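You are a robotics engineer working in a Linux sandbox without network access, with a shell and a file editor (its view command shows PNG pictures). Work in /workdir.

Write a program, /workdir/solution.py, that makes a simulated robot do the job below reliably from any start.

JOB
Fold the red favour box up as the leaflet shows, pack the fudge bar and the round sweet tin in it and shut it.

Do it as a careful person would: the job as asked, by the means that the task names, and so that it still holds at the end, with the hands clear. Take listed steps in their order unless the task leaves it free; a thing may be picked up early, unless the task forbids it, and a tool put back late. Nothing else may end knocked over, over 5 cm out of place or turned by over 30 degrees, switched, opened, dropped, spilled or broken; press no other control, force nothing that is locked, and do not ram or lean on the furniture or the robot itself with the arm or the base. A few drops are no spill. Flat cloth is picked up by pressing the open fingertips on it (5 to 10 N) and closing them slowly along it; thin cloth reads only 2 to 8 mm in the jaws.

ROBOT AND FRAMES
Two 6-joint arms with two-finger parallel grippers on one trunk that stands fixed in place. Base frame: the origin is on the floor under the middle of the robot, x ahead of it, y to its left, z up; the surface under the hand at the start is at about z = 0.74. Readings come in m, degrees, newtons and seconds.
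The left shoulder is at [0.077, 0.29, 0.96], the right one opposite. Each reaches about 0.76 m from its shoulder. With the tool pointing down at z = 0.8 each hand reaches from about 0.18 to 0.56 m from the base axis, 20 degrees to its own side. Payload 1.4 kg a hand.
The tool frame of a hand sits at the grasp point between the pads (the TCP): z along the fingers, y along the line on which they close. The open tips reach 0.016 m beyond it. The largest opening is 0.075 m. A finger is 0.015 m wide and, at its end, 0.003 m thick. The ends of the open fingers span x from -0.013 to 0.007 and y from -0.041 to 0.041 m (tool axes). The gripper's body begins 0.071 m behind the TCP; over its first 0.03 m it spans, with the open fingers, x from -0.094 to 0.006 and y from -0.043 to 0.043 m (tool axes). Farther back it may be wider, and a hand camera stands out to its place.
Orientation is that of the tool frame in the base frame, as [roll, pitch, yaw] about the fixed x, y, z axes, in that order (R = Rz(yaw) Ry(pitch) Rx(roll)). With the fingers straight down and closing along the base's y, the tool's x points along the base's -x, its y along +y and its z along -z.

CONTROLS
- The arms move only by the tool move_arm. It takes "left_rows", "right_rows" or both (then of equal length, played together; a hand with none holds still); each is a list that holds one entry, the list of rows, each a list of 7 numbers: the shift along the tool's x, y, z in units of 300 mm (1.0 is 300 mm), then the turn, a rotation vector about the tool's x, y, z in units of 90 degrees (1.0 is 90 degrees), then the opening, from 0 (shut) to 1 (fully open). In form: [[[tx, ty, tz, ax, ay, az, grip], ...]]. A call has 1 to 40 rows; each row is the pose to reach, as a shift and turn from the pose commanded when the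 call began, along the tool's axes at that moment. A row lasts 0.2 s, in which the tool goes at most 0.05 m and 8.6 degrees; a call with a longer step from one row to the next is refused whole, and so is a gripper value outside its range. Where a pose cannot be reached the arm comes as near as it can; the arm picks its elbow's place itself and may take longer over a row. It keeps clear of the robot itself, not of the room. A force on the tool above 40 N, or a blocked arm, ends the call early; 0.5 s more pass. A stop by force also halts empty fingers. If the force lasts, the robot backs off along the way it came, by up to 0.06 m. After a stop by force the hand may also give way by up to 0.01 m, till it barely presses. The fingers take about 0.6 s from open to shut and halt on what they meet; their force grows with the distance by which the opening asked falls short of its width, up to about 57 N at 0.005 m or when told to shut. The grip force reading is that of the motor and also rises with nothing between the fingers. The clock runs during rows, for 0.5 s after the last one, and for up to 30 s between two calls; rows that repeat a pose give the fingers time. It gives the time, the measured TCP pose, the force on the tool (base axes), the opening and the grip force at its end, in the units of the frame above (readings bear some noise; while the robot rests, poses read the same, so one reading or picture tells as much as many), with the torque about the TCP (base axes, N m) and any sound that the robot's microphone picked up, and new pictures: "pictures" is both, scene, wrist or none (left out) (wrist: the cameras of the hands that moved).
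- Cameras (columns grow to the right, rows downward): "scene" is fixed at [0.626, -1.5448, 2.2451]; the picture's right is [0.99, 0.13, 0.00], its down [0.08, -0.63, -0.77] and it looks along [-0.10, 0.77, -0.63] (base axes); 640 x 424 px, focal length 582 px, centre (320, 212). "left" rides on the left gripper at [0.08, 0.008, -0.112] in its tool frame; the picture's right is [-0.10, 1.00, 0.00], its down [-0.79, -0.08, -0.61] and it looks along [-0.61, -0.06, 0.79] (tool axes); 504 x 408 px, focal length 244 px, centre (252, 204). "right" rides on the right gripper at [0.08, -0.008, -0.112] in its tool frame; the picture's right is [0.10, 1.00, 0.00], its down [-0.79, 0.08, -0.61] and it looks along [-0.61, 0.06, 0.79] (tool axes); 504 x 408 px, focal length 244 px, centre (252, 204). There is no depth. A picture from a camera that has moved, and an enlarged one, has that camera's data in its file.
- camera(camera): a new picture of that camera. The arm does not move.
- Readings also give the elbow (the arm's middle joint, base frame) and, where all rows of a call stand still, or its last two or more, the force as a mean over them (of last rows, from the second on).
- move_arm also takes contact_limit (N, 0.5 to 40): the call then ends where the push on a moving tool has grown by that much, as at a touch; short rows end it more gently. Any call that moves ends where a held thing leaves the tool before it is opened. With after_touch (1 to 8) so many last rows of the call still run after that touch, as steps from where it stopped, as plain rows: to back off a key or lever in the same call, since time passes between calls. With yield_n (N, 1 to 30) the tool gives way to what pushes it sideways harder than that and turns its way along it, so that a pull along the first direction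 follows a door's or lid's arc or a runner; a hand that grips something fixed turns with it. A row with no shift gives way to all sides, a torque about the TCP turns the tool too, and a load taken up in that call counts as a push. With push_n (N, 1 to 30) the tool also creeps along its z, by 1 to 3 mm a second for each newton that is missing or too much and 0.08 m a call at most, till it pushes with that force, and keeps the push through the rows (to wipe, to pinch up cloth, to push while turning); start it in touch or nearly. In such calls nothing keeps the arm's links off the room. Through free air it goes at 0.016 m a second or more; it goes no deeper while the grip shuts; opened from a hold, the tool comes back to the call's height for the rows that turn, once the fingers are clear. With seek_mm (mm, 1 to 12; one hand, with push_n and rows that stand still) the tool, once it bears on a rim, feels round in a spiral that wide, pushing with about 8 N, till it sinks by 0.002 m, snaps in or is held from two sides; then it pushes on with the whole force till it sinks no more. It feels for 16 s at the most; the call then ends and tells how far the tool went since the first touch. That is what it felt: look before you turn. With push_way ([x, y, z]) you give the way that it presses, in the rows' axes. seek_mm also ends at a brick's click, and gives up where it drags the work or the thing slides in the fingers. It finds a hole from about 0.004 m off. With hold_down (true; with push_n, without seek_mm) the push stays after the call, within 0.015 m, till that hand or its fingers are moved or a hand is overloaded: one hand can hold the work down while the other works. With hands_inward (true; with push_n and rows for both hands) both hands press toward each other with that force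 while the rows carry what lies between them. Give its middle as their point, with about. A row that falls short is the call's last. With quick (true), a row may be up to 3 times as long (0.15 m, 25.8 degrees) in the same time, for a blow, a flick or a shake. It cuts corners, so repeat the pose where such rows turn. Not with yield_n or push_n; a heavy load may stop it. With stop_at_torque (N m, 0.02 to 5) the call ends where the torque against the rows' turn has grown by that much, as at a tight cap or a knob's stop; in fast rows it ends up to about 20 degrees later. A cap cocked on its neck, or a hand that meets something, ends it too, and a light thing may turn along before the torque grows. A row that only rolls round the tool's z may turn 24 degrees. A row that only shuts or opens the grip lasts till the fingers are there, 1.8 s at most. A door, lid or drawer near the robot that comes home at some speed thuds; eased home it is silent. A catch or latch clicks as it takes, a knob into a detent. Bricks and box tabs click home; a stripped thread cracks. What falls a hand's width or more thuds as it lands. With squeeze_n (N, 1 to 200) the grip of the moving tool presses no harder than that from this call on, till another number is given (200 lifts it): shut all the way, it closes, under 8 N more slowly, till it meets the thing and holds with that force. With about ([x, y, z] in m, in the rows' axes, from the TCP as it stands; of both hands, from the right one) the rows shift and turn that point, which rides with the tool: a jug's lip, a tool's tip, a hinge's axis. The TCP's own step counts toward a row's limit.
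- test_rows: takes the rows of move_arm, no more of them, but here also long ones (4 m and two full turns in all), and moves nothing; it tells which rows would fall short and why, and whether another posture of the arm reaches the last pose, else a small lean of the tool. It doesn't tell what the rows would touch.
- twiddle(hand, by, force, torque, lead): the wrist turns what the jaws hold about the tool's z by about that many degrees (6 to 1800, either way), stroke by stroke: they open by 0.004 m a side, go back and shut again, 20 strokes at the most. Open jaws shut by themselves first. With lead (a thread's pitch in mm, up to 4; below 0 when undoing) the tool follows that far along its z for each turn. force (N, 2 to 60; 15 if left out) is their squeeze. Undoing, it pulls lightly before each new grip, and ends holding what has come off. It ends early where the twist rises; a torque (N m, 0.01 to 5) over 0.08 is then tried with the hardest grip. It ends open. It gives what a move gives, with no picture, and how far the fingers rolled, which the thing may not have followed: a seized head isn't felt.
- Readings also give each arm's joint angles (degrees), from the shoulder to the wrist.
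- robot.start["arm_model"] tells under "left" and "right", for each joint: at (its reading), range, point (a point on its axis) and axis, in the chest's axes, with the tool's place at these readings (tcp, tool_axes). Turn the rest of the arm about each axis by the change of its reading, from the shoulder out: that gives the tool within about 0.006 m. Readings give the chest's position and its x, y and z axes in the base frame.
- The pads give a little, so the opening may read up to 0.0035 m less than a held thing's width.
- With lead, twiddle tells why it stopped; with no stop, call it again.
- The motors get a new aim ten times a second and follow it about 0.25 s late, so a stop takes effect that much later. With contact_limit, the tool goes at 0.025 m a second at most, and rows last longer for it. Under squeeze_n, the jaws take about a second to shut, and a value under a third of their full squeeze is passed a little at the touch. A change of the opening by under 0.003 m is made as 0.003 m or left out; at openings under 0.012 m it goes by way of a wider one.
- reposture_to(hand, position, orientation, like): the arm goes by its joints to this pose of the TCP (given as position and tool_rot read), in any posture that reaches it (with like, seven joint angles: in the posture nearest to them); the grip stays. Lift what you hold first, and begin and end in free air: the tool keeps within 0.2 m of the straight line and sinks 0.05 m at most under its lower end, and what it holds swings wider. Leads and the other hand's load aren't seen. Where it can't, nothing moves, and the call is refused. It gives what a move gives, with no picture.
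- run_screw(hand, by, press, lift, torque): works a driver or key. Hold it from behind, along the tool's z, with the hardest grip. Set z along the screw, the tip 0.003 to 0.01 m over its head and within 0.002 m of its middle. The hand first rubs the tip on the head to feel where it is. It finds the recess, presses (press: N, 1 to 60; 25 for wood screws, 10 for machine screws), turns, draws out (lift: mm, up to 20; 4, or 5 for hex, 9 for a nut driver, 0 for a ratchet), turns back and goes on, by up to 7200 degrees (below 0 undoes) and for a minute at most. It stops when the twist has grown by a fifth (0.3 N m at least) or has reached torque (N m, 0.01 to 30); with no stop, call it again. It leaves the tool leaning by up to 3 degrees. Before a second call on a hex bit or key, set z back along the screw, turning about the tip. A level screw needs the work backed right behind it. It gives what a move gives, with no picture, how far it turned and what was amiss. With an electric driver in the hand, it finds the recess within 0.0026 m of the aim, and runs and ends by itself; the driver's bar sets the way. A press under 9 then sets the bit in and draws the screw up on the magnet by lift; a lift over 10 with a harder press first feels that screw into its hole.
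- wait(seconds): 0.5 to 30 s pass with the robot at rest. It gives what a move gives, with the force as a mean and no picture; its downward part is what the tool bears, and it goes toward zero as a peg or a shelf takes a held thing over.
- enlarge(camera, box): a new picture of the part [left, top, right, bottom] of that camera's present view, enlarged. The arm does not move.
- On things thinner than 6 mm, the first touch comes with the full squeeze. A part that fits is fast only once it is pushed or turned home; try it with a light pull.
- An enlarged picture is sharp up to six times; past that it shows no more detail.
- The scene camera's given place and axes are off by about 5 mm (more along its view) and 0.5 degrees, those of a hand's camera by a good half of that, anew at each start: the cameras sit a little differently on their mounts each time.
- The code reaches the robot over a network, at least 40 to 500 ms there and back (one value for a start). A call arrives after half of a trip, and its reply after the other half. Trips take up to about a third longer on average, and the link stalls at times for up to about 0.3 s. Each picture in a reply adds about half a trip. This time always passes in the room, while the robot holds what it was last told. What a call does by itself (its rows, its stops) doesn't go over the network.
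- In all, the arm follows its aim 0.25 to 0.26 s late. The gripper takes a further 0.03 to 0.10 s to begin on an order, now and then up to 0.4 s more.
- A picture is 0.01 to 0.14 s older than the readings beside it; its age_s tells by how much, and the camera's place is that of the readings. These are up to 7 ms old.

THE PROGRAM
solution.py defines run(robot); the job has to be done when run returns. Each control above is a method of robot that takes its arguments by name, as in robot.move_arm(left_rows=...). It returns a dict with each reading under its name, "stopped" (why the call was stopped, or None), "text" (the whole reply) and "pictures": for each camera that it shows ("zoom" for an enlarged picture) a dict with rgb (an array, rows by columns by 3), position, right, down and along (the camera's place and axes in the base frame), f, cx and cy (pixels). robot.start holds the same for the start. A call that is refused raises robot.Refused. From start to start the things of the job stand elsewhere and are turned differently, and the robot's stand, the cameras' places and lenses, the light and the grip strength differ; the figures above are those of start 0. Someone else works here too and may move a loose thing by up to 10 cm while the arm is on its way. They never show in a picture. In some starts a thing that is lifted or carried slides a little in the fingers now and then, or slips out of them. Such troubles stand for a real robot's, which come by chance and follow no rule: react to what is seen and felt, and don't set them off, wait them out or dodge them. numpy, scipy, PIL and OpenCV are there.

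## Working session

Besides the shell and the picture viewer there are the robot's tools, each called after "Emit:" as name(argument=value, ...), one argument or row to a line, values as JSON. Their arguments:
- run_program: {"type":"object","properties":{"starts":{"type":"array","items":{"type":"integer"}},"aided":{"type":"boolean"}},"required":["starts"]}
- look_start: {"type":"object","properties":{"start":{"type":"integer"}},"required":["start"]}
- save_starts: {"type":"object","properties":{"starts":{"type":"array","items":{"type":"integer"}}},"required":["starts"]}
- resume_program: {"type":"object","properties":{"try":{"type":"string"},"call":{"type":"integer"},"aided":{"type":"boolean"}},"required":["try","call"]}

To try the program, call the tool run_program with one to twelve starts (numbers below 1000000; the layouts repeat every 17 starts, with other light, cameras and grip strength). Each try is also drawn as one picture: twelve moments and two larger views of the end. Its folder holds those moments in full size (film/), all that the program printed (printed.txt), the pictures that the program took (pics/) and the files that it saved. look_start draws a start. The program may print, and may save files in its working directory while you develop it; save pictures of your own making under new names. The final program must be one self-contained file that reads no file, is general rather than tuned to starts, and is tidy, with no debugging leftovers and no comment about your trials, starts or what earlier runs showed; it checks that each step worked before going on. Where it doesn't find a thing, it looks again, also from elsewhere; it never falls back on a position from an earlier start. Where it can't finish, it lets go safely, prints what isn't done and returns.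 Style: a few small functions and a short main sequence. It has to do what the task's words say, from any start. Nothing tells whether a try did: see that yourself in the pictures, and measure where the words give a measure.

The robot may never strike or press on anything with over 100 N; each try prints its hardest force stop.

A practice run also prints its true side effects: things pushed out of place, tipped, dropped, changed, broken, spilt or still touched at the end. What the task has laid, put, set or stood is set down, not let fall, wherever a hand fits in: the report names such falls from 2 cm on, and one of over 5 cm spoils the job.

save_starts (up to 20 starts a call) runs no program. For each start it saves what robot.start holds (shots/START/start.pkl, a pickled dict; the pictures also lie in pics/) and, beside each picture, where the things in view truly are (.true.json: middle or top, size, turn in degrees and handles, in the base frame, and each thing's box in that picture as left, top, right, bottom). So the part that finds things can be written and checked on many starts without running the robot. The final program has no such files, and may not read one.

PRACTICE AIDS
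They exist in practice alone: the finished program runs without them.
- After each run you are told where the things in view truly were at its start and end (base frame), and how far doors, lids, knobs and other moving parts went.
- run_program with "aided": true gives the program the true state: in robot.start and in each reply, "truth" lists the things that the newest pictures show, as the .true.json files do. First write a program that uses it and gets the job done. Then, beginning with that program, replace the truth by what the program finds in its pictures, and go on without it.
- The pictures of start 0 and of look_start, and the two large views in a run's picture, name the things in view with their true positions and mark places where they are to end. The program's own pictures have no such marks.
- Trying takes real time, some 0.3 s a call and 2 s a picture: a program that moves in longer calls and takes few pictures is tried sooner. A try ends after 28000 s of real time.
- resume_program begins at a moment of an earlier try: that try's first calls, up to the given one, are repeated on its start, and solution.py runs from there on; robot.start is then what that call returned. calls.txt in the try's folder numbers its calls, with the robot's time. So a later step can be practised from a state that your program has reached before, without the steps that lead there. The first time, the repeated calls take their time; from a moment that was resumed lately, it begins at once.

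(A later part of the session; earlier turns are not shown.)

```bash
cd /workdir/dev; cat src/g_folding.py src/h_main.py
```

```text
# ---------------------------------------------------------------- the leaflet's steps

SLANT = unit(np.array([-32.0, 0, -33]))

# Where the arms can do each step: the box's least and greatest x, y and yaw, then places (mm) that the hands need.
PINCH_ZONE = (0.315, 0.04, -88), (0.395, 0.26, -25), (-145, -70, 60), (-60, -130, 100), (70, -155, 110)
SIDE_ZONE = (0.345, -0.06, -93), (0.365, 0.2, -87), (290, 0, 25), (-290, 0, 25), (420, 0, 130), (-420, 0, 130)
WING_ZONE = (0.365, 0.04, -79), (0.385, 0.15, -73), (-330, 60, 190)
TUCK_ZONE = (0.39, 0.18, -91), (0.405, 0.205, -87)
SHUT_ZONE = (0.365, 0, -49), (0.415, 0.13, -42), (0, 200, 120), (20, -220, 40)


def ratchet_front(arm):
    """One finger pins the floor by the front crease; the other drags the wall's rim up as the hand rolls."""
    def pinch(width, jaws, down=0, above=0, roll=-2):
        pad = np.array([0.004, width / 2, TIP])
        hand = pose(mm(-60, -6, 1.4 + above), roll * X) @ hand_at((0, 0, 0), (-sin(15), 0, -cos(15)), X, pad)
        return Step(arm.rig.hinge("front wall") @ hand, jaws, -down * Z, pad - 0.0075 * Y * (roll < 0))

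    approach(arm, pinch(JAWS, JAWS, above=50))
    arm.move(pinch(JAWS, JAWS, above=6))
    arm.trim()
    arm.move(pinch(JAWS, JAWS), pinch(JAWS, JAWS, 15))
    arm.move(*[pinch(0.067, 0.049, 15)] * 5, squeeze_n=7)
    arm.move(*[pinch(arm.width, 0.049, 20, roll=roll) for roll in (-2, -2, 0, 5, 25, 47)], squeeze_n=16)
    arm.move(pinch(JAWS, JAWS, 8, roll=47), pinch(JAWS, JAWS, roll=47), pinch(JAWS, JAWS, above=50), squeeze_n=200)
    arm.rig.expect({"front wall": max(15, arm.rig.angle("front wall") + 7)})
    arm.rig.look()


def scoop_front(arm):
    """Get one finger under the lifted front wall and close the jaws on it."""
    def scoop(height, out, jaws, roll=-15):
        hand = pose(mm(0, out, 0), roll * X) @ hand_at(mm(-60, 0, height), (-sin(15), 0, -cos(15)), X)
        return Step(arm.rig.hinge("front wall") @ hand, jaws)

    arm.travel(scoop(60, 31, JAWS, 0))
    arm.move(scoop(8, 31, JAWS, -4))
    arm.rig.expect({"front wall": 35})
    arm.move(scoop(10, 32, 0.045, -8), scoop(31, 0, 0), scoop(33, 0, 0), scoop(40, 0, 0), scoop(40, 0, 0), pace=0.008)
    settle(arm)


def overfold_front(arm):
    bend_front(arm, (90, 3), (115, 5), (136, 5))
    arm.rig.call("wait", seconds=2)
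    bend_front(arm, (110, 0), (82, 0))
    settle(arm)
    arm.rig.look()


def fold_front_wall(rig):
    arm = rig.left
    if rig.angle("front wall") < 50:
        stand_by(rig.right, 0.36)
        drag(arm, PINCH_ZONE)
        for _ in range(4):
            if rig.angle("front wall") < 19:
                ratchet_front(arm)
        require(rig, "front wall", 16)
        scoop_front(arm)
        bend_front(arm, (82, 3))
    hold(arm)
    carry(arm, SIDE_ZONE)
    overfold_front(arm)
    let_go(arm)


def lift_floor(arm):
    """Start the back crease: with the back wall pinned, swing the floor up by the front wall."""
    def swung(angle):
        return rig.panels({"back wall": angle, "front wall": 82 - angle**2 / 110}, crease @ spin(X, -angle) @ inv(crease))

    rig = arm.rig
    hold(arm)
    crease, grasp = rig.hinge("back wall"), inv(rig.panels()["front wall"]) @ arm.goal
    pin(arm.other, [(92, 90)], swung(0), swung(76))
    arm.move(*(Step(swung(angle)["front wall"] @ grasp, 0, 3 * swung(angle)["floor"][:3, 2]) for angle in (20, 40, 60, 78, 78)),
             *(Step(swung(angle)["front wall"] @ grasp) for angle in (55, 36)))
    arm.other.move(Step(arm.other.tool), Step(pose(0.06 * Z) @ arm.other.tool))
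    rig.expect({"back wall": 28, "lid": 0})
    arm.move(*(Step(swung(angle)["front wall"] @ grasp) for angle in (18, 0)))
    overfold_front(arm)
    require(rig, "back wall", 15)


def fold_back_wall(rig):
    """The open left jaws take the tuck flap between them and, with the floor pinned, turn the back wall over."""
    def fork(angle, give=12, x=-62):
        tuck = rig.panels({"back wall": angle, "lid": give})["tuck flap"]
        return one_finger(apply(tuck, mm(x, 290, 0)), tuck[:3, 2], JAWS, give / 7 * tuck[:3, 2],
                          rig.panels({"back wall": angle + 7, "lid": give}), 35)

    carry(rig.left, SIDE_ZONE)
    if rig.angle("back wall") < 15:
        lift_floor(rig.left)
    pin(rig.right, product((80, 96), (-25, -5)), *(rig.panels({"back wall": angle, "lid": 12}) for angle in (102, 128)))
    let_go(rig.left)
    start, rest = rig.angle("back wall"), 64
    steps = [fork(start - 7, 0, -120), fork(start - 7, 0), *map(fork, np.linspace(start + 12, 128, 6)),
             fork(96, 2), fork(rest - 8, 0), fork(rest - 8, 0, -125)]
    steps = approach(rig.left, *steps)
    rig.expect({"back wall": rest, "lid": 0})
    rig.left.move(*steps[:-3])
    rig.call("wait", seconds=2)
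    rig.left.move(*steps[-3:])
    rig.right.move(Step(rig.right.tool))
    rig.look()
    require(rig, "back wall", 52)


def fold_ears(arm, far, least):
    for end, y, front in (("back", 102, 92), ("front", -92, 82)):
        ear = f"{arm.hand} {end} ear"
        if arm.rig.angle(ear) < least + 3:
            hold(arm.other, front)
            sweep(arm, ear, (155 * arm.side, y), far)
            require(arm.rig, ear, least)


def fold_all_ears(rig):
    carry(rig.right, SIDE_ZONE)
    for arm in rig.arms:
        fold_ears(arm, 148, 64)


def flap(arm, outer, top, inner):
    """The angles of the three creases of a side flap, and of the ears that it pushes in."""
    ears = {f"{arm.hand} {end} ear": 90 for end in ("front", "back") if outer > 70}
    return {f"{arm.hand} outer wall": outer, f"{arm.hand} wall top": top, f"{arm.hand} inner wall": inner} | ears


def raise_flap(arm):
    rig = arm.rig
    hold(arm.other, 75)
    steps = [Step(tips_at(apply(rig.box, mm(x * arm.side, 0, z))), panels=rig.panels(flap(arm, *angles)))
             for x, z, angles in ((268, 14, (0, 0, 0)), (192, 14, (30, 4, 3)), (188, 40, (34, 8, 7)))]
    steps += [pushing(rig, f"{arm.hand} inner wall", (x * arm.side, 0), flap(arm, *angles), push, off)
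              for x, angles, push, off in ((200, (42, 6, 5), 1, 0), (203, (60, 7, 6), 1.5, 0), (205, (78, 8, 7), 2, 0),
                                           (205, (96, 10, 8), 2.5, 0), (205, (70, 3, 2), 0, 0), (205, (42, 0, 0), 0, 8))]
    steps = approach(arm, *steps)
    slip_under(arm, steps[:2], tipping(arm.other, 13 if "front wall" in rig.known else 9))
    rig.expect(flap(arm, 45, 3, 2))
    arm.move(*steps[2:], pace=0.012)
    rig.look()
    require(rig, f"{arm.hand} outer wall", 28)


def prop_walls(rig):
    """Stand the front and the back wall upright, and keep them so with the fingers' slanted edges on their left ears."""
    def bar(angle, push=0, above=0, raised=11):
        """One edge on the back ear, with its wall at this angle, and the other this far up over the front ear."""
        place = apply(inv(rig.box) @ rig.panels({"back wall": angle})["left back ear"], mm(-132, 127.5, 0))
        radial = unit((place - mm(0, 66.5, 0)) * (0, 1, 1))
        force = (push > 0) * np.cross(X, radial) * resistance(rig, "back wall", angle) / 0.068 - push * radial
        hand = pose(place + above * Z, -raised * X) @ hand_at((0, 0, 0), (sin(50), 0, -cos(50)), X, mm(-30, -40.5, -11))
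        return Step(rig.box @ hand, JAWS, rig.box[:3, :3] @ force, mm(-30, -37.5, -11))

    arm = rig.left
    hold(rig.right, 91)
    approach(arm, bar(rig.angle("back wall"), above=0.02))
    arm.trim()
    start = rig.angle("back wall")
    arm.move(bar(start, 0, 0.003), bar(start, 10), bar(start / 2 + 46, 12), bar(93, 14), bar(92, 15, raised=0),
             bar(92, raised=0)._replace(force=-30 * Z, point=mm(-30, 0, -11)), pace=0.005)
    let_go(rig.right)
    rig.expect({"front wall": 89, "back wall": 90})
    rig.look()
    require(rig, "front wall", 83)
    require(rig, "back wall", 83)


def roll_flap(arm):
    """The leading finger rolls the inner wall over the ears while the other backs the outer wall; then the jaws nip both."""
    rig, inner, out = arm.rig, f"{arm.hand} inner wall", arm.side * arm.rig.box[:3, 0]
    now, steps = [rig.angle(crease) for crease in flap(arm, 0, 0, 0)], []
    for x, off, angles, jaws, inward, down, tolerance in (
            (216, 12, now, 0, 0, 0, 70), (214, 0, (58, 10, 8), 0.02, 2, 0, 60), (213, 0, (78, 20, 12), 0.06, 2, 1, 45),
            (212, 0, (91, 50, 12), JAWS, 2, 2, 30), (211, 0, (91, 76, 13), JAWS, 2, 3, 20),
            (212, 0, (91, 95, 25), JAWS, 1, 3, 0), (214, 0, (90, 95, 48), 0.058, 0, 3, 0)):
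        panels = rig.panels(flap(arm, *np.maximum(angles, now)))
        place = apply(panels[inner], mm(x * arm.side, 0, -1.4 - off))
        steps.append(one_finger(place, out, jaws, -inward * out - down * Z, panels, tolerance))
    for x, z, angle, jaws, down in ((80, 18, 62, 0.034, 3), (100, 12, 90, 0.01, 0)):
        place = apply(rig.box, mm(x * arm.side, 0, z))
        steps.append(one_finger(place, out, jaws, -down * Z, rig.panels(flap(arm, 90, 90, angle))))
    steps = approach(arm, *steps)
    nip = steps[-1].pose
    rig.expect(flap(arm, 90, 70, 108))
    arm.move(*steps, Step(nip), Step(nip), pace=0.012)
    nipped = arm.width
    arm.move(Step(nip, 0.04), Step(pose(0.06 * Z) @ nip, 0.04))
    if not 0.006 < nipped < 0.0105:
        raise Failed(f"the {inner} has not gone over the ears")


def seat_tabs(arm):
    """Stroke the double wall down in a light grip, which sinks its tabs, and press its top flat with the slanted edges."""
    rig, box = arm.rig, arm.rig.box
    attitudes = closing_along(box[:3, 0])
    grips = tips_at(apply(box, mm(104.7 * arm.side, -10, 42)), attitudes[attitudes[:, 2, 2] < -cos(40)])
    grip = arm.begin(Step(pose(0.04 * Z) @ grips, 0.04), Step(grips, 0.01, -10 * Z, touching=True, holding=True))[0].pose
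    arm.move(Step(grip, 0.03), Step(grip), squeeze_n=7)
    arm.move(Step(grip, 0, -12 * Z), Step(grip, 0, -24 * Z), Step(pose(-0.005 * Z) @ grip, 0, -27 * Z))
    arm.move(Step(arm.tool), Step(arm.tool, 0.03), Step(pose(0.04 * Z) @ grip, 0.03), squeeze_n=200)
    slants, edge = ATTITUDES[:, :3, :3] @ SLANT @ box[:3, :3], mm(-18, 0, 1)
    attitudes = ATTITUDES[(arm.side * slants[:, 0] > 0.5) & (abs(slants[:, 2] - 0.15) < 0.15)]
    tops = pose(apply(box, mm(101 * arm.side, 0, 68))) @ attitudes @ pose(-edge)
    above, top = approach(arm, Step(pose(0.02 * Z) @ tops), Step(tops, 0, -10 * Z, edge, touching=True, holding=True))
    arm.trim()
    arm.move(top._replace(force=-5 * Z), top, top._replace(force=-22 * Z))
    arm.move(Step(arm.tool), above)


def fold_side(arm):
    """Raise the outer wall on this hand's side, roll the inner wall over the ears and seat its tabs."""
    rig = arm.rig
    first = f"{arm.other.hand} outer wall" not in rig.locked
    if f"{arm.hand} outer wall" not in rig.locked:
        carry(arm.other, SIDE_ZONE)
        if rig.angle(f"{arm.hand} outer wall") < 28:
            fold_ears(arm, *((148, 58) if first else (176, 80)))
            raise_flap(arm)
        if first:
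            prop_walls(rig)
        else:
            hold(arm.other)
        rig.clicks = 0
        roll_flap(arm)
        rig.known |= flap(arm, 90, 90, 90) | {"front wall": 90, "back wall": 90}
        rig.bent.clear()
    for _ in range(3):
        seat_tabs(arm)
        if rig.clicks >= 2:
            return
    raise Failed(f"the {arm.hand} tabs have not clicked home")


def fold_wing(arm):
    rig, wing = arm.rig, f"{arm.hand} lid wing"
    carry(arm.other, WING_ZONE if arm is rig.left else TUCK_ZONE)
    hold(arm.other)
    if rig.angle(wing) < 30:
        twist(arm, wing, (130 * arm.side, 205), 98)
    sweep(arm, wing, (141 * arm.side, 195), 178)
    require(rig, wing, 80)


def fold_tuck(rig):
    carry(rig.left, TUCK_ZONE)
    hold(rig.left)
    twist(rig.right, "tuck flap", (72, 297), 108)
    require(rig, "tuck flap", 40)


def closing_force(rig, place, torque, radial):
    """The force at this place that turns the lid with this torque and also pushes toward its hinge."""
    arm = (apply(inv(rig.box), place) - mm(0, 66.5, 65)) * (0, 1, 1)
    return rig.box[:3, :3] @ (np.cross(X, arm) * torque / (arm @ arm) - radial * unit(arm)) * (radial > 0)


def lower_lid(arm):
    """Bend the lid forward, so that it rests low enough for the jaws to span its tuck flap."""
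    rig, at, tuck = arm.rig, (0, 277), arm.rig.angle("tuck flap")
    steps = [pushing(rig, "tuck flap", at, off=15)]
    for lid, give, radial in ((0, 3, 3), (12, 8, 4), (25, 6, 3), (35, 4, 2), (45, 4, 2), (54, 4, 2)):
        step = pushing(rig, "tuck flap", at, {"lid": max(lid, rig.angle("lid")), "tuck flap": tuck + give})
        steps.append(step._replace(force=closing_force(rig, apply(step.pose[0], TIP * Z), 0.35, radial)))
    steps += [pushing(rig, "tuck flap", at, {"lid": lid}, off=off) for lid, off in ((40, 0), (25, 3), (20, 15))]
    steps = approach(arm, *steps)
    rig.expect({"lid": 28})
    arm.move(*steps, pace=0.012)
    rig.look()
    require(rig, "lid", 15)


def brace(arm):
    """Stand the shut fingers on the table behind the box, with their flank against the top of the back wall."""
    rig, back, fingers = arm.rig, arm.rig.box[:3, 1], BALL_SIDE != 0
    poses = tips_at(-CARD / 2 * Z)
    balls = apply(poses, BALL_CENTRE[fingers]) - np.outer(BALL_RADIUS[fingers], Y)
    flanks = balls[np.arange(len(poses)), (balls[..., 1] + (balls[..., 2] > 0.066)).argmin(1)]
    poses[:, :2, 3] += mm(10, 66) - flanks[:, :2]
    poses = rig.box @ poses[(flanks[:, 2] > 0.04) & (apply(poses, TIP * Z)[:, 1] > 0.076)]
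    stand, = arm.plan(Step(poses, 0, -10 * Z, panels=rig.panels(moved=pose(-0.01 * back)), touching=True))
    *near, stand = approach(arm, *(stand._replace(pose=pose(out * back + up * Z) @ stand.pose, force=0 * Z)
                                   for out, up in ((0.02, 0.02), (0.008, 0.006), (0, 0.005), (0, 0))))
    arm.move(*near)
    arm.trim()
    arm.move(stand, stand._replace(force=-18 * Z))
    return near[0]


def shut_lid(rig):
    """One finger curls the tuck flap in while the other holds the lid's edge; they lead it into the box and press it home."""
    arm, tuck = rig.right, rig.angle("tuck flap")

    def cage(lid, tuck, radial, jaws, slope, off=0):
        panels = rig.panels({"lid": lid, "tuck flap": tuck})
        place = apply(panels["tuck flap"], mm(20, 292.7, -1.4 - off))
        toward = rig.box[:3, :3] @ (0, cos(slope), sin(slope))
        return one_finger(place, toward, jaws, closing_force(rig, place, 0.2, radial), panels)

    def press(lid, tuck, down, jaws, slope, off=0):
        panels = rig.panels({"lid": lid, "tuck flap": tuck})
        toward = rig.box[:3, :3] @ (0, -cos(slope), -sin(slope))
        return one_finger(apply(panels["lid"], mm(20, 224, -1.4 - off)), toward, jaws, -down * Z, panels)

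    if rig.angle("lid") < 20:
        lower_lid(arm)
    lid = rig.angle("lid")
    steps = [cage(*row) for row in ((lid, tuck, 0, 0.05, 35, 15), (lid, tuck, 1, 0.05, 35), (38, tuck + 8, 2, 0.05, 25),
                                    (41, 85, 6, 0.05, 25), (43, 105, 7, 0.042, 25), (45, 126, 8, 0.03, 25),
                                    (58, 126, 8, 0.032, 31), (73, 118, 8, 0.038, 37))]
    steps += [press(*row) for row in ((75, 101, 3, 0.045, 22), (78, 98, 3, 0.055, 5), (90, 90, 5, 0.06, 0),
                                      (90, 90, 14, 0.06, 0), (90, 90, 0, 0.06, 0), (90, 90, 0, 0.06, 0, 40))]
    steps = approach(arm, *steps)
    arm.move(*steps[:3], pace=0.008)
    rig.expect({"lid": 38, "tuck flap": tuck + 8})
    clear = brace(rig.left)
    arm.move(*steps[3:5], pace=0.008)
    arm.trim()
    rig.expect({"lid": 90, "tuck flap": 90})
    arm.move(*steps[5:12], pace=0.008)
    arm.move(*steps[12:])
    rig.left.move(Step(rig.left.tool), clear)



# ---------------------------------------------------------------- packing

def in_box(rig, name):
    return (abs(apply(inv(rig.box), rig.room.things[name][:3, 3])[:2]) < mm(66, 34)).all()


def plan_packing(arm, name):
    """Steps to hover over a thing, grip it, hover over the box and set it down there, beside the other thing."""
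    rig, (_, width, height) = arm.rig, SIZES[name]
    other, = (apply(inv(rig.box), rig.room.things[good][:3, 3]) for good in GOODS if good != name)
    grips = closing_along(Y)[closing_along(Y)[:, 2, 2] < -cos(45)]
    picks, puts = ((0,), (75, 90, 105, 255, 270, 285)) if name == "fudge bar" else (range(0, 180, 20), range(0, 360, 15))
    picks, puts, grips = map(np.array, zip(*product(picks, puts, tips_at((0.005 - height) * Z, grips[::2]))))
    picks = rig.room.things[name] @ spin(Z, picks) @ grips
    puts = rig.box @ pose((-0.036 * np.sign(other[0]), 0.002, CARD / 2 + height)) @ spin(Z, puts) @ grips
    return arm.plan(*(Step(pose(above * Z) @ poses, jaws, holding=True) for poses, above, jaws in (
        (picks, 0.055, JAWS), (picks, 0, JAWS), (puts, 0.085, width + 0.012), (puts, 0, width + 0.012))))


def pick_up(arm, name):
    """Take a thing in a light grip, and return the steps that set it down in the box."""
    rig = arm.rig
    locate(rig, name)
    planned = rig.room.things[name]
    above, grip, *setting = plan_packing(arm, name)
    arm.travel(above)
    rig.sight(name, planned[:3, 3], 0.06)
    moved = inv(planned) @ rig.room.things[name]
    if norm(moved[:3, 3]) > 0.02 or abs(moved[0, 1]) > sin(10):
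        raise Failed(f"the {name} has moved")
    grip = planned @ pose(moved[:3, 3], ((turn_of(moved)[2] + 90) % 180 - 90) * Z) @ inv(planned) @ grip.pose
    for height in (0.025, 0):
        arm.move(Step(pose(height * Z) @ grip, JAWS))
        arm.trim()
    arm.move(*[Step(grip)] * 4, squeeze_n=SQUEEZE[name])
    arm.load = name
    arm.move(Step(pose(0.04 * Z) @ grip))
    return setting


def pack(arm, name):
    rig = arm.rig
    let_go(arm.other)
    stand_by(arm.other)
    if not in_box(rig, name):
        rig.look()
        over, down = pick_up(arm, name)
        over, down = approach(arm, over._replace(jaws=0), down)
        arm.move(over, Step(pose(0.012 * Z) @ down.pose))
        arm.trim()
        arm.move(Step(down.pose, 0, -2 * Z), pace=0.004)
        arm.load = None
        rig.room.things[name] = pose(apply(down.pose, TIP * Z) + (SIZES[name][2] - 0.005) * Z)
        arm.move(down, down, over._replace(jaws=down.jaws), squeeze_n=200)
    locate(rig, name)
    if not in_box(rig, name):
        raise Failed(f"the {name} is not in the box")


# ---------------------------------------------------------------- the job

def clear_hands(rig):
    """Let go of everything and take both hands away from the box."""
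    for arm in sorted(rig.arms, key=lambda arm: arm.has_box):
        with suppress(Failed):
            let_go(arm)
        with suppress(Failed):
            arm.move(Step(arm.tool, min(arm.width + 0.015, JAWS)), squeeze_n=200)
            stand_by(arm)


def attempt(rig, step, *arguments):
    """Do a step; where it fails, stand back, look at the box anew and try again."""
    for tries_left in (3, 2, 1, 0):
        try:
            return step(*arguments)
        except Failed as trouble:
            if not tries_left:
                raise
            print(f"Trying again: {trouble}.")
            clear_hands(rig)
            rig.bent = set(CREASES) - rig.known.keys()
            with suppress(Failed):
                rig.look()


def run(robot):
    rig = Rig(robot)
    left, right = rig.arms
    steps = [(survey, rig), (fold_front_wall, rig), (fold_back_wall, rig), (fold_all_ears, rig),
             (fold_side, right), (fold_side, left), (fold_wing, left), (fold_wing, right), (fold_tuck, rig),
             (carry, left, SHUT_ZONE), *((pack, right, name) for name in GOODS), (shut_lid, rig)]
    try:
        while steps:
            attempt(rig, *steps[0])
            del steps[0]
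        print("The box is folded, packed and shut.")
    except Failed as trouble:
        print(f"Stopped, as {trouble}. Not done:", ", ".join(step.__name__.replace("_", " ") for step, *_ in steps))
    clear_hands(rig)
```

```bash
cd /workdir/dev; cat harness.py; cat go.py; cat two; cat logs; cat ed.py; cat py
```

```text
# ================= dev harness
import builtins,pickle,base64,zlib,traceback,time,sys,copy
from PIL import Image
np.set_printoptions(precision=1,suppress=True,linewidth=200)
_log=open('log.txt','w');DEV=dict(n=0,T={},k=0);CHEAT=0;FILM=SPLIT=()
def print(*a): builtins.print(*a,file=_log,flush=True)
def LOCAL(rig): return type(rig.robot).__name__=='Sim'
def abbr(n): return ''.join(w[0] for w in n.split())
def I(v): return ' '.join(str(int(round(x))) for x in v)
def caller(skip=('approach','begin','<genexpr>','watch','_look','_plan','_move')):
    f=sys._getframe(2)
    while f.f_code.co_name in skip: f=f.f_back
    return f.f_code.co_name
_call=Rig.call
def _logged(rig,control,**kw):
    r=_call(rig,control,**kw);DEV['n']+=1
    for x in r.get('truth',[]): DEV['T'][x['name'].replace('red favour box ','')]=dict(x,n=DEV['n'])
    for l in r.get('text','').split('\n'):
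        if l and not l.startswith(('clock','left_','right_','chest')) and not any(k in l for k in('joints allow','as was asked','its own','taken','stops so far')): print('!NOTE',DEV['n'],re.sub(r'; the commanded.*|\(the readings are.*|out of reach, approached as far as the arm can: row \d+|the force on the tool passed its limit','',l)[:150])
    if r.get('stopped') and LOCAL(rig): print('!STOP',r['stopped'])
    return r
Rig.call=_logged
def tbox():
    b=DEV['T']['red favour box'];return pose(b['centre'],b['yaw']*Z)
def tang(c): return DEV['T'].get(c,{}).get('now',0)
def tstr(every=False):
    if 'red favour box' not in DEV['T']: return ''
    b=DEV['T']['red favour box'];old=DEV.setdefault('old',{});o=f"[{b['centre'][0]*1000:.0f} {b['centre'][1]*1000:.0f} {b['yaw']:.0f}"+(f" z{b['centre'][2]*1000-741.4:.0f} t{b.get('tilt')}]" if b.get('tilt') else ']')
    if not every and o==old.get('box'): o=''
    else: old['box']=o
    for c in CREASES:
        if abs(tang(c)-(0 if every else old.get(c,0)))>1.9: o+=f" {abbr(c)}:{tang(c):.0f}";old[c]=tang(c)
    return o
def estr(rig): return '('+I(rig.tracker.state[[0,1,5]]*(1000,1000,1))+') '+' '.join(f"{abbr(c)}:{rig.angle(c):.0f}" for c in CREASES if c not in rig.known)
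def show(arm,tag='',pt=TIP*Z):
    rig=arm.rig;B=inv(rig.box);t=''
    if LOCAL(rig): t=' '.join(f"{a}/{abbr(b) if b in PANELS else b}={f:.0f}" for (a,b),f in rig.robot.touch.items() if f>.5 and a[0]==arm.hand[0].upper() and not(b=='front wall' and f>45));rig.robot.touch.clear()
    print('.',DEV['n'],tag,arm.hand[0],I(apply(B@arm.tool,pt)*1000),'e',I((apply(B@arm.tool,pt)-apply(B@arm.goal,pt))*1000),'F',I(B[:3,:3]@rig.readings[arm.hand+'_ft_force']),f"w{arm.width*1000:.1f}",tstr(),t)
def save(im,name=None):
    DEV['k']+=1;Image.fromarray(im).save(f"{name or 'z'}{DEV['k']}.png")
EYE=(.15,.55,.3)
def zoom(rig,at=(0,.03,.06),half=.2):
    if LOCAL(rig): save(rig.robot.view(apply(rig.box,np.add(at,EYE)),apply(rig.box,at),150*norm(EYE)/half))
_m=Arm.move
def _move(arm,*steps,**k):
    for part in [[s] for s in steps] if caller() in SPLIT else [steps]:
        try: _m(arm,*part,**k)
        finally:
            show(arm,caller()[-9:]+(' <'+I(-10*part[0].pose[:3,2]@arm.rig.box[:3,:3])+'|'+I(10*part[0].pose[:3,0]@arm.rig.box[:3,:3])+'>' if caller() in SPLIT else ''),part[-1].point)
            if caller() in FILM: zoom(arm.rig)
Arm.move=_move
_p=Arm.plan
def _plan(arm,*steps):
    S=_p(arm,*steps);c=[arm.strain(s)[1][:,0] for s in S]
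    if np.max(c)>15: print('?' if np.max(c)<100 else '!','plan',caller(),arm.hand[0],*[f'{i}:'+''.join(f'{n}{v:.0f}' for n,v in zip('jch',r) if v>15) for i,r in enumerate(c) if r.max()>15])
    return S
Arm.plan=_plan
def digest(rgb): return zlib.crc32(np.ascontiguousarray(rgb[::7,::7]).tobytes())
_V=View.__init__
def _view(v,camera,picture,arms):
    _V(v,camera,picture,arms);DEV.setdefault('views',[]).append((camera,{k:digest(x) if k=='rgb' else x for k,x in picture.items()},arms))
View.__init__=_view
def freeze(rig):
    return dict(dev=DEV,arms=[{k:v for k,v in a.__dict__.items() if k!='rig'} for a in rig.arms],tracker=rig.tracker.__dict__,room=dict(things=rig.room.things,lean=np.float16(rig.room.lean),to_edge=np.float16(rig.room.to_edge.clip(-.05,.1)),to_tall=np.float16(rig.room.to_tall.clip(-.1,.2))),
            rig={k:v for k,v in rig.__dict__.items() if k not in('robot','readings','left','right','arms','tracker','room')},readings={k:v for k,v in rig.readings.items() if k not in('pictures','truth','arm_model')})
_l=Rig.look;_f=Tracker.fit
def _fit(t,*a):
    r=_f(t,*a);DEV['fit']=r[2],r[3];return r
Tracker.fit=_fit
def _look(rig,*a,**k):
    st=freeze(rig);st.pop('room');st=copy.deepcopy(st);t=rig.tracker;err=views=None
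    try: views=_l(rig,*a,**k)
    except Failed as e: err=e
    st.update(views=DEV.pop('views'),T=DEV['T'],after=t.state,caller=caller());pickle.dump(st,open(f"look{DEV['n']:04d}.pkl",'wb'))
    q=' '.join(f'{b}/{a}' for a,b in zip(*DEV['fit']))
    if 'red favour box' not in DEV['T']: print('!' if err else '+',DEV['n'],'look',caller(),q,estr(rig))
    else:
        true=np.r_[tbox()[:2,3],turn_of(tbox())[2]];d=t.state[[0,1,5]]-true
        if caller()=='look_round': DEV['off']=d*(1,1,0)
        d=(d-DEV['off'])*(1000,1000,1);bad=[c for c in CREASES if abs(rig.angle(c)-tang(c))>5 and DEV['T'].get(c,{}).get('n',0)>DEV['n']-3 and rig.known.get(c)!=90]
        wrong=err or bad or (abs(d)>(4,4,2)).any()
        print('!' if wrong else '+',DEV['n'],'look',caller(),q,'LOST'*bool(err),'d',I(d),*[f"{abbr(c)}:{rig.angle(c):.0f}/{tang(c):.0f}" for c in CREASES if c in bad or c in st['rig']['bent']])
        if CHEAT and wrong:
            views=views or [];t.__dict__.update(st['tracker']);t.state[[0,1,5]]=true+DEV['off'];rig.bent=set();err=None
            for c in CREASES:
                if c not in rig.known: t.state[slot(c)]=tang(c)
    if err: raise err
    return views
Rig.look=_look
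def mark(rig,name):
    pickle.dump(freeze(rig),open(f'mark_{name}.pkl','wb'));print('MARK',name,DEV['n'],f"t={rig.readings['clock']:.0f}",tstr(True) or estr(rig))
    if LOCAL(rig): pickle.dump(rig.robot,open(f'sim_{name}.pkl','wb'))
def restore(robot,st):
    rig=Rig.__new__(Rig);rig.__dict__.update(st['rig']);rig.robot=robot;rig.readings=st['readings'];DEV.update(st['dev']);DEV['k']=0
    rig.tracker=Tracker.__new__(Tracker);rig.tracker.__dict__.update(st['tracker']);rig.room=Room();rig.room.__dict__.update(st.get('room',{}))
    rig.left,rig.right=rig.arms=Arm.__new__(Arm),Arm.__new__(Arm)
    for a,d in zip(rig.arms,st['arms']): a.__dict__.update(d);a.rig=rig
    return rig
def run(robot):
    if RESUME:
        marks=pickle.loads(zlib.decompress(base64.b64decode(RESUME)))
        rig=restore(robot,min(marks,key=lambda m:sum(norm(np.subtract(m['readings'][k],robot.start[k])) for k in('left_position','right_position'))))
    else:
        rig=Rig(robot)
        for x in robot.start.get('truth',[]): DEV['T'][x['name'].replace('red favour box ','')]=x
    try: stages(rig)
    except Exception: print('!',(lambda t:t.strip().split(chr(10))[-1] if "Failed:" in t else t[-700:])(traceback.format_exc(-3)));show(rig.left);show(rig.right);zoom(rig)
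_follow=Arm.follow
def _checked(arm,rows,**o):
    q=np.array([r[0] for r in rows]);m=np.minimum(q-LOWEST,HIGHEST-q).min(0)
    if m.min()<0: print('!LIMIT',arm.hand,m)
    return _follow(arm,rows,**o)
Arm.follow=_checked
_sight=Rig.sight;_survey=Room.survey
def _sighted(rig,name,centre,reach):
    x=lambda:DEV['T'].get({'sweet tin':'round sweet tin'}.get(name,name))
    if LOCAL(rig):
        rig.call('wait',seconds=.5)
        if x(): rig.room.things[name]=pose(np.add(x()['centre'],SIZES[name]*Z/2)+DEV['off'],x()['yaw']*Z*(name=='fudge bar'))
        return
    o='MISSED'
    try:
        _sight(rig,name,centre,reach);T=rig.room.things[name];o=I(T[:3,3]*1000)
        if x(): o='d '+I((T[:3,3]-SIZES[name]*Z/2-x()['centre']-DEV['off'])*1000)+f" {(turn_of(T)[2]-x()['yaw']+90)%180-90:.0f}"*(name=='fudge bar')
    finally:
        print('!' if o=='MISSED' else '+',DEV['n'],'sight',name[:5],f"{DEV['score']:.2f}",o)
        pickle.dump(dict(freeze(rig),views=DEV.pop('views'),T=DEV['T'],after=rig.tracker.state,args=(name,centre,reach)),open(f"sight{DEV['n']:04d}.pkl",'wb'))
Rig.sight=_sighted
_best=best_outline
def best_outline(*a):
    r=_best(*a);DEV['score']=r[0]
    return r
def _surveyed(room,panels):
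    if not LOCAL(sys._getframe(1).f_locals['rig']): return _survey(room,panels)
    room.__dict__.update(pickle.load(open('/workdir/dev/rooms.pkl','rb'))[START%17])
Room.survey=_surveyed
def where(rig,panel,*at):
    return I(1000*apply(inv(rig.box)@panel_poses(rig.robot.body('floor'),[tang(c) for c in CREASES])[panel],mm(*at,0)))
def ranges(arm,*steps):
    C=np.array([arm.strain(s)[1] for s in steps]);ok=C[:,0]<IMPOSSIBLE
    print('M ok',*[f'{o.sum()}' for o in ok],'all',*[f"{I(-10*steps[1].pose[i,:3,2]@arm.rig.box[:3,:3])}|{I(10*steps[1].pose[i,:3,0]@arm.rig.box[:3,:3])}:{I(C[:,:,i].max(0))};" for i in np.flatnonzero(ok.sum(0)>=ok.sum(0).max())[::2]])
"""go.py real|local START[,START] stage,stage [from=mark[@rundir]] [set=code] [k=v sim options]"""
import sys,os,glob,zlib,base64,pickle,re,time
os.environ['OPENBLAS_NUM_THREADS']='1'
sys.path.insert(0,'/workdir/dev')
mode,starts,todo=sys.argv[1],sys.argv[2].split(','),sys.argv[3].split(',');opt=dict(a.split('=',1) for a in sys.argv[4:]);start=int(starts[0])
frm=opt.pop('from',None);cols=int(opt.pop('cols',4));exp=opt.pop('exp','exp.py');show=opt.pop('v','.?!M');wd=opt.pop('wd',f'/tmp/loc{start}');res=''
if frm:
    M=[]
    for s in starts:
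        if mode=='local': f=f'{wd}/mark_{frm}.pkl'
        else: f=sorted(glob.glob(f"/workdir/runs/{frm.split('@')[1] if '@' in frm else ''}*_start{s}/mark_{frm.split('@')[0]}.pkl"))[-1]
        M.append(pickle.load(open(f,'rb')))
        if mode=='real': print('resume try',f.split('/')[-2],'call',M[-1]['dev']['n'])
    res=base64.b64encode(zlib.compress(pickle.dumps(M))).decode()
src=''.join(open(f).read() for f in sorted(glob.glob('/workdir/dev/src/*.py')))+open('/workdir/dev/harness.py').read()+open('/workdir/dev/'+exp).read()+f'\nSTART={start}\nTODO={todo!r}\nRESUME={res!r}\n'+opt.pop('set','')+'\n'
if mode=='real': open('/workdir/solution.py','w').write(src);sys.exit()
import sim,util
os.makedirs(wd,exist_ok=True);os.chdir(wd)
for f in glob.glob('*.png')+glob.glob('look*'): os.remove(f)
open('prog.py','w').write(src);t0=time.time()
robot=pickle.load(open(f'sim_{frm}.pkl','rb')) if frm else sim.Sim(start,**{k:eval(v) for k,v in opt.items()})
G={};exec(compile(src,wd+'/prog.py','exec'),G);G['run'](robot)
print(''.join(l for l in open('log.txt') if (l[0] in show or l[0] not in '.+?!M') and not re.match(r'\. \d+ (end_front|let_go)',l)),f'real {time.time()-t0:.0f}s')
f=sorted(glob.glob('z*.png'),key=lambda s:int(re.findall(r'\d+',s)[0]))
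if f: util.montage(f,cols,'/workdir/pics/z.png')
#!/bin/bash
# two A B args... : run the replica on two starts
cd /workdir/dev; a=$1; b=$2; shift 2
for s in $a $b; do timeout 570 python3 go.py local $s "$@" > /tmp/o$s 2>&1 & done; wait
for s in $a $b; do echo "== $s"; grep -B${B:-0} -v '^\. ' /tmp/o$s | grep -v '^--' | cut -c1-170; done
#!/bin/bash
# logs RUN : notable lines of each start's log
for d in /workdir/runs/$1*; do echo "== ${d##*/}"; grep -B${B:-0} -v -E "^[${X:-.+}] " $d/log.txt | grep -v '^--' | cut -c1-${W:-150}; done
"""edit helpers: fn(file,text) replaces/adds top-level defs or methods by name; sub(file,a,b)"""
import re,glob
def path(f): return glob.glob(f'/workdir/dev/src/{f}_*.py')[0] if len(f)==1 else '/workdir/dev/'+f
def sub(f,a,b):
    s=open(path(f)).read();assert s.count(a)==1,(s.count(a),a);open(path(f),'w').write(s.replace(a,b))
def span(s,name,ind):
    m=re.search(rf'^{ind}(def|class) {name}\b',s,re.M);assert m,name
    e=re.compile(rf'\n+(?=^ {{0,{len(ind)}}}[^\s]|\Z)',re.M).search(s,m.end());return m.start(),e.start()
def fn(f,text,name=None):
    text=text.strip('\n');ind,_,nm=re.match(r'( *)(def|class) (\w+)',text).groups();s=open(path(f)).read();i,j=span(s,name or nm,ind);open(path(f),'w').write(s[:i]+text+s[j:])
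def rm(f,name,ind=''):
    s=open(path(f)).read();i,j=span(s,name,ind);open(path(f),'w').write(s[:i]+s[j:].lstrip('\n'))
def show(f,*names):
    s=open(path(f)).read()
    for n in names:
        ind=re.search(rf'^( *)(def|class) {n}\b',s,re.M)[1];i,j=span(s,n,ind);print(s[i:j])
#!/bin/bash
cd /workdir/dev; PYTHONPATH=/workdir/dev:$PYTHONPATH exec python3 "$@"
```

```bash
cd /workdir/dev; cat exp.py; ls ../runs | tail -8
```

```text
def stages(rig):
    L,R=rig.arms
    S=dict(sur=(survey,rig),front=(fold_front_wall,rig),back=(fold_back_wall,rig),ears=(fold_all_ears,rig),sr=(fold_side,R),sl=(fold_side,L),wl=(fold_wing,L),wr=(fold_wing,R),tuck=(fold_tuck,rig),toD=(carry,L,SHUT_ZONE),fudge=(pack,R,GOODS[0]),tin=(pack,R,GOODS[1]),shut=(shut_lid,rig),end=(clear_hands,rig))
    K=list(S)
    for name in (K[K.index(TODO[0].split('-')[0]):K.index(TODO[0].split('-')[1])+1] if '-' in TODO[0] else TODO):
        step=S.get(name) or (globals()['st_'+name],rig)
        attempt(rig,*step) if RETRY else step[0](*step[1:])
        mark(rig,name)
RETRY=0
def st_lock(rig):
    clear_hands(rig);s=rig.robot
    for h in FOOT: s.d.eq_active[s.m.equality(h).id]=1
    s.set_angles({'wall':90,'ear':90})
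    for a in rig.arms: rig.known|=flap(a,90,90,90)|{"front wall": 90, "back wall": 90}
    rig.look()
def st_w88(rig):
    rig.robot.set_angles({'wing':92});rig.expect({'left lid wing':88,'right lid wing':88});rig.look()
054_start0
055_start12
056_start0
056_start12
056_start5
057_start0
057_start12
057_start5
```

```bash
cd /workdir/runs; grep -rhoE ".{0,200}the commanded pose[^\"]{0,120}" --include=*.txt . | sed -E 's/[0-9]+(\.[0-9]+)?/N/g' | sort | uniq -c | sort -rn | head -12; ls 057_start5 | grep -v look | head -30; tail -5 057_start5/calls.txt | cut -c1-400
```

```text
      7   NOTE N stopped in row N (left hand): the force on the tool passed its limit at N N (the readings are from after the stop); the commanded pose is now the measured one
      4 !NOTE N stopped in row N (left hand): the force on the tool passed its limit at N N (the readings are from after the stop); the commanded pose is now the mea
      3   NOTE N stopped in row N (right hand): the force on the tool passed its limit at N N (the readings are from after the stop); the commanded pose is now the measured one
      2 STOP stopped in row N (right hand): the force on the tool changed by as much as was asked; the commanded pose now lies on the row's line, as far along as the tool got
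      2 STOP stopped in row N (left hand): the force on the tool changed by as much as was asked; the commanded pose now lies on the row's line, as far along as the tool got
      2   NOTE N stopped in row N (right hand): the held thing left the tool; the commanded pose is now the measured one
      1 stopped in row N (right hand): the force on the tool changed by as much as was asked; the commanded pose now lies on the row's line, as far along as the tool got
calls.txt
film
film.png
log.txt
mark_front.pkl
mark_sur.pkl
pics
printed.txt
sight0043.pkl
sight0045.pkl
solution.py
159 234.5 s move_arm
160 234.7 s enlarge
161 235.0 s camera
162 235.3 s camera
163 243.0 s move_arm
```

```bash
cd /workdir/runs; grep -rhE "short by|approached as far" --include=*.txt . | sed -E 's/[0-9]+(\.[0-9]+)?/N/g' | cut -c1-330| sort | uniq -c | sort -rn | head -12; tail -12 057_start5/log.txt | cut -c1-250
```

```text
      7   NOTE N left hand out of reach, approached as far as the arm can: row N (row N: joint N at its end (N is at the shoulder); short by N m and N degrees)
      5 right hand would fall short: row N (row N: the arm would meet the other arm; short by N m and N degrees; another posture of the arm reaches the last pose)
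      3   NOTE N right hand out of reach, approached as far as the arm can: row N (row N: the arm would meet the robot's body; short by N m and N degrees)
      2 right hand would fall short: row N (row N: the arm would meet the robot's body; short by N m and N degrees; no clear posture reaches the last pose from here)
      2   NOTE N right hand out of reach, approached as far as the arm can: row N (row N: the arm would meet the other arm; short by N m and N degrees)
      2   NOTE N left hand out of reach, approached as far as the arm can: row N (row N: the arm would meet the other arm; short by N m and N degrees)
      1 right hand would fall short: row N, N (row N: the arm would meet the robot's body; short by N m and N degrees; no clear posture reaches the last pose from here; it does with the tool turned by [-N, N, N] degrees about the base axes)
      1 right hand would fall short: row N (row N: joint N at its end (N is at the shoulder); short by N m and N degrees; no clear posture reaches the last pose from here)
      1 left hand would fall short: row N (row N: the arm would meet the other arm; short by N m and N degrees; another posture of the arm reaches the last pose)
      1 !NOTE N left hand out of reach, approached as far as the arm can: row N (row N: the arm would meet the robot's body; short by N m and N degrees)
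      1 !NOTE N left hand out of reach, approached as far as the arm can: row N (row N: the arm would meet the other arm; short by N m and N degrees)
      1 !NOTE N left hand  (row N: the arm would meet the robot's body; short by N m and N degrees)
. 150 end_front l -55 -43 20 e 1 0 -1 F 0 -3 5 w2.1 [332 184 -97] fw:137 
. 152 end_front l -55 -78 31 e 0 -8 0 F 2 -1 9 w2.1 [324 184 -97] fw:85 rfe:-3 
+ 155 look overfold_front 117/165 38/44 42/88  d 0 0 0 bw:27/26 l:-1/-0
? plan pin r 0:j43 1:j29c20 2:j29c20
. 157 pin r 98 -4 -4 e 2 1 -6 F 10 -5 23 w0.0 [324 185 -97] 
. 158 let_go l -79 -69 83 e 0 4 1 F 1 -1 -2 w40.1 [325 185 -97] fw:79 
+ 162 look fold_back_wall 100/135 15/27 36/46  d 0 0 0 fw:75/79
!NOTE 163 left hand  (row 31: the arm would meet the robot's body; short by 0.012 m and 4.0 degrees)
. 163 back_wall l -60 -123 151 e 0 0 0 F 0 1 2 w75.0  bw:128 l:8 tf:2 
! <run_path>.Failed: the left hand was stopped on its way
. 163  l -60 -123 151 e 0 0 0 F 0 1 2 w75.0  
. 163  r 99 -3 -2 e 2 2 -5 F 3 -3 17 w0.0  
```

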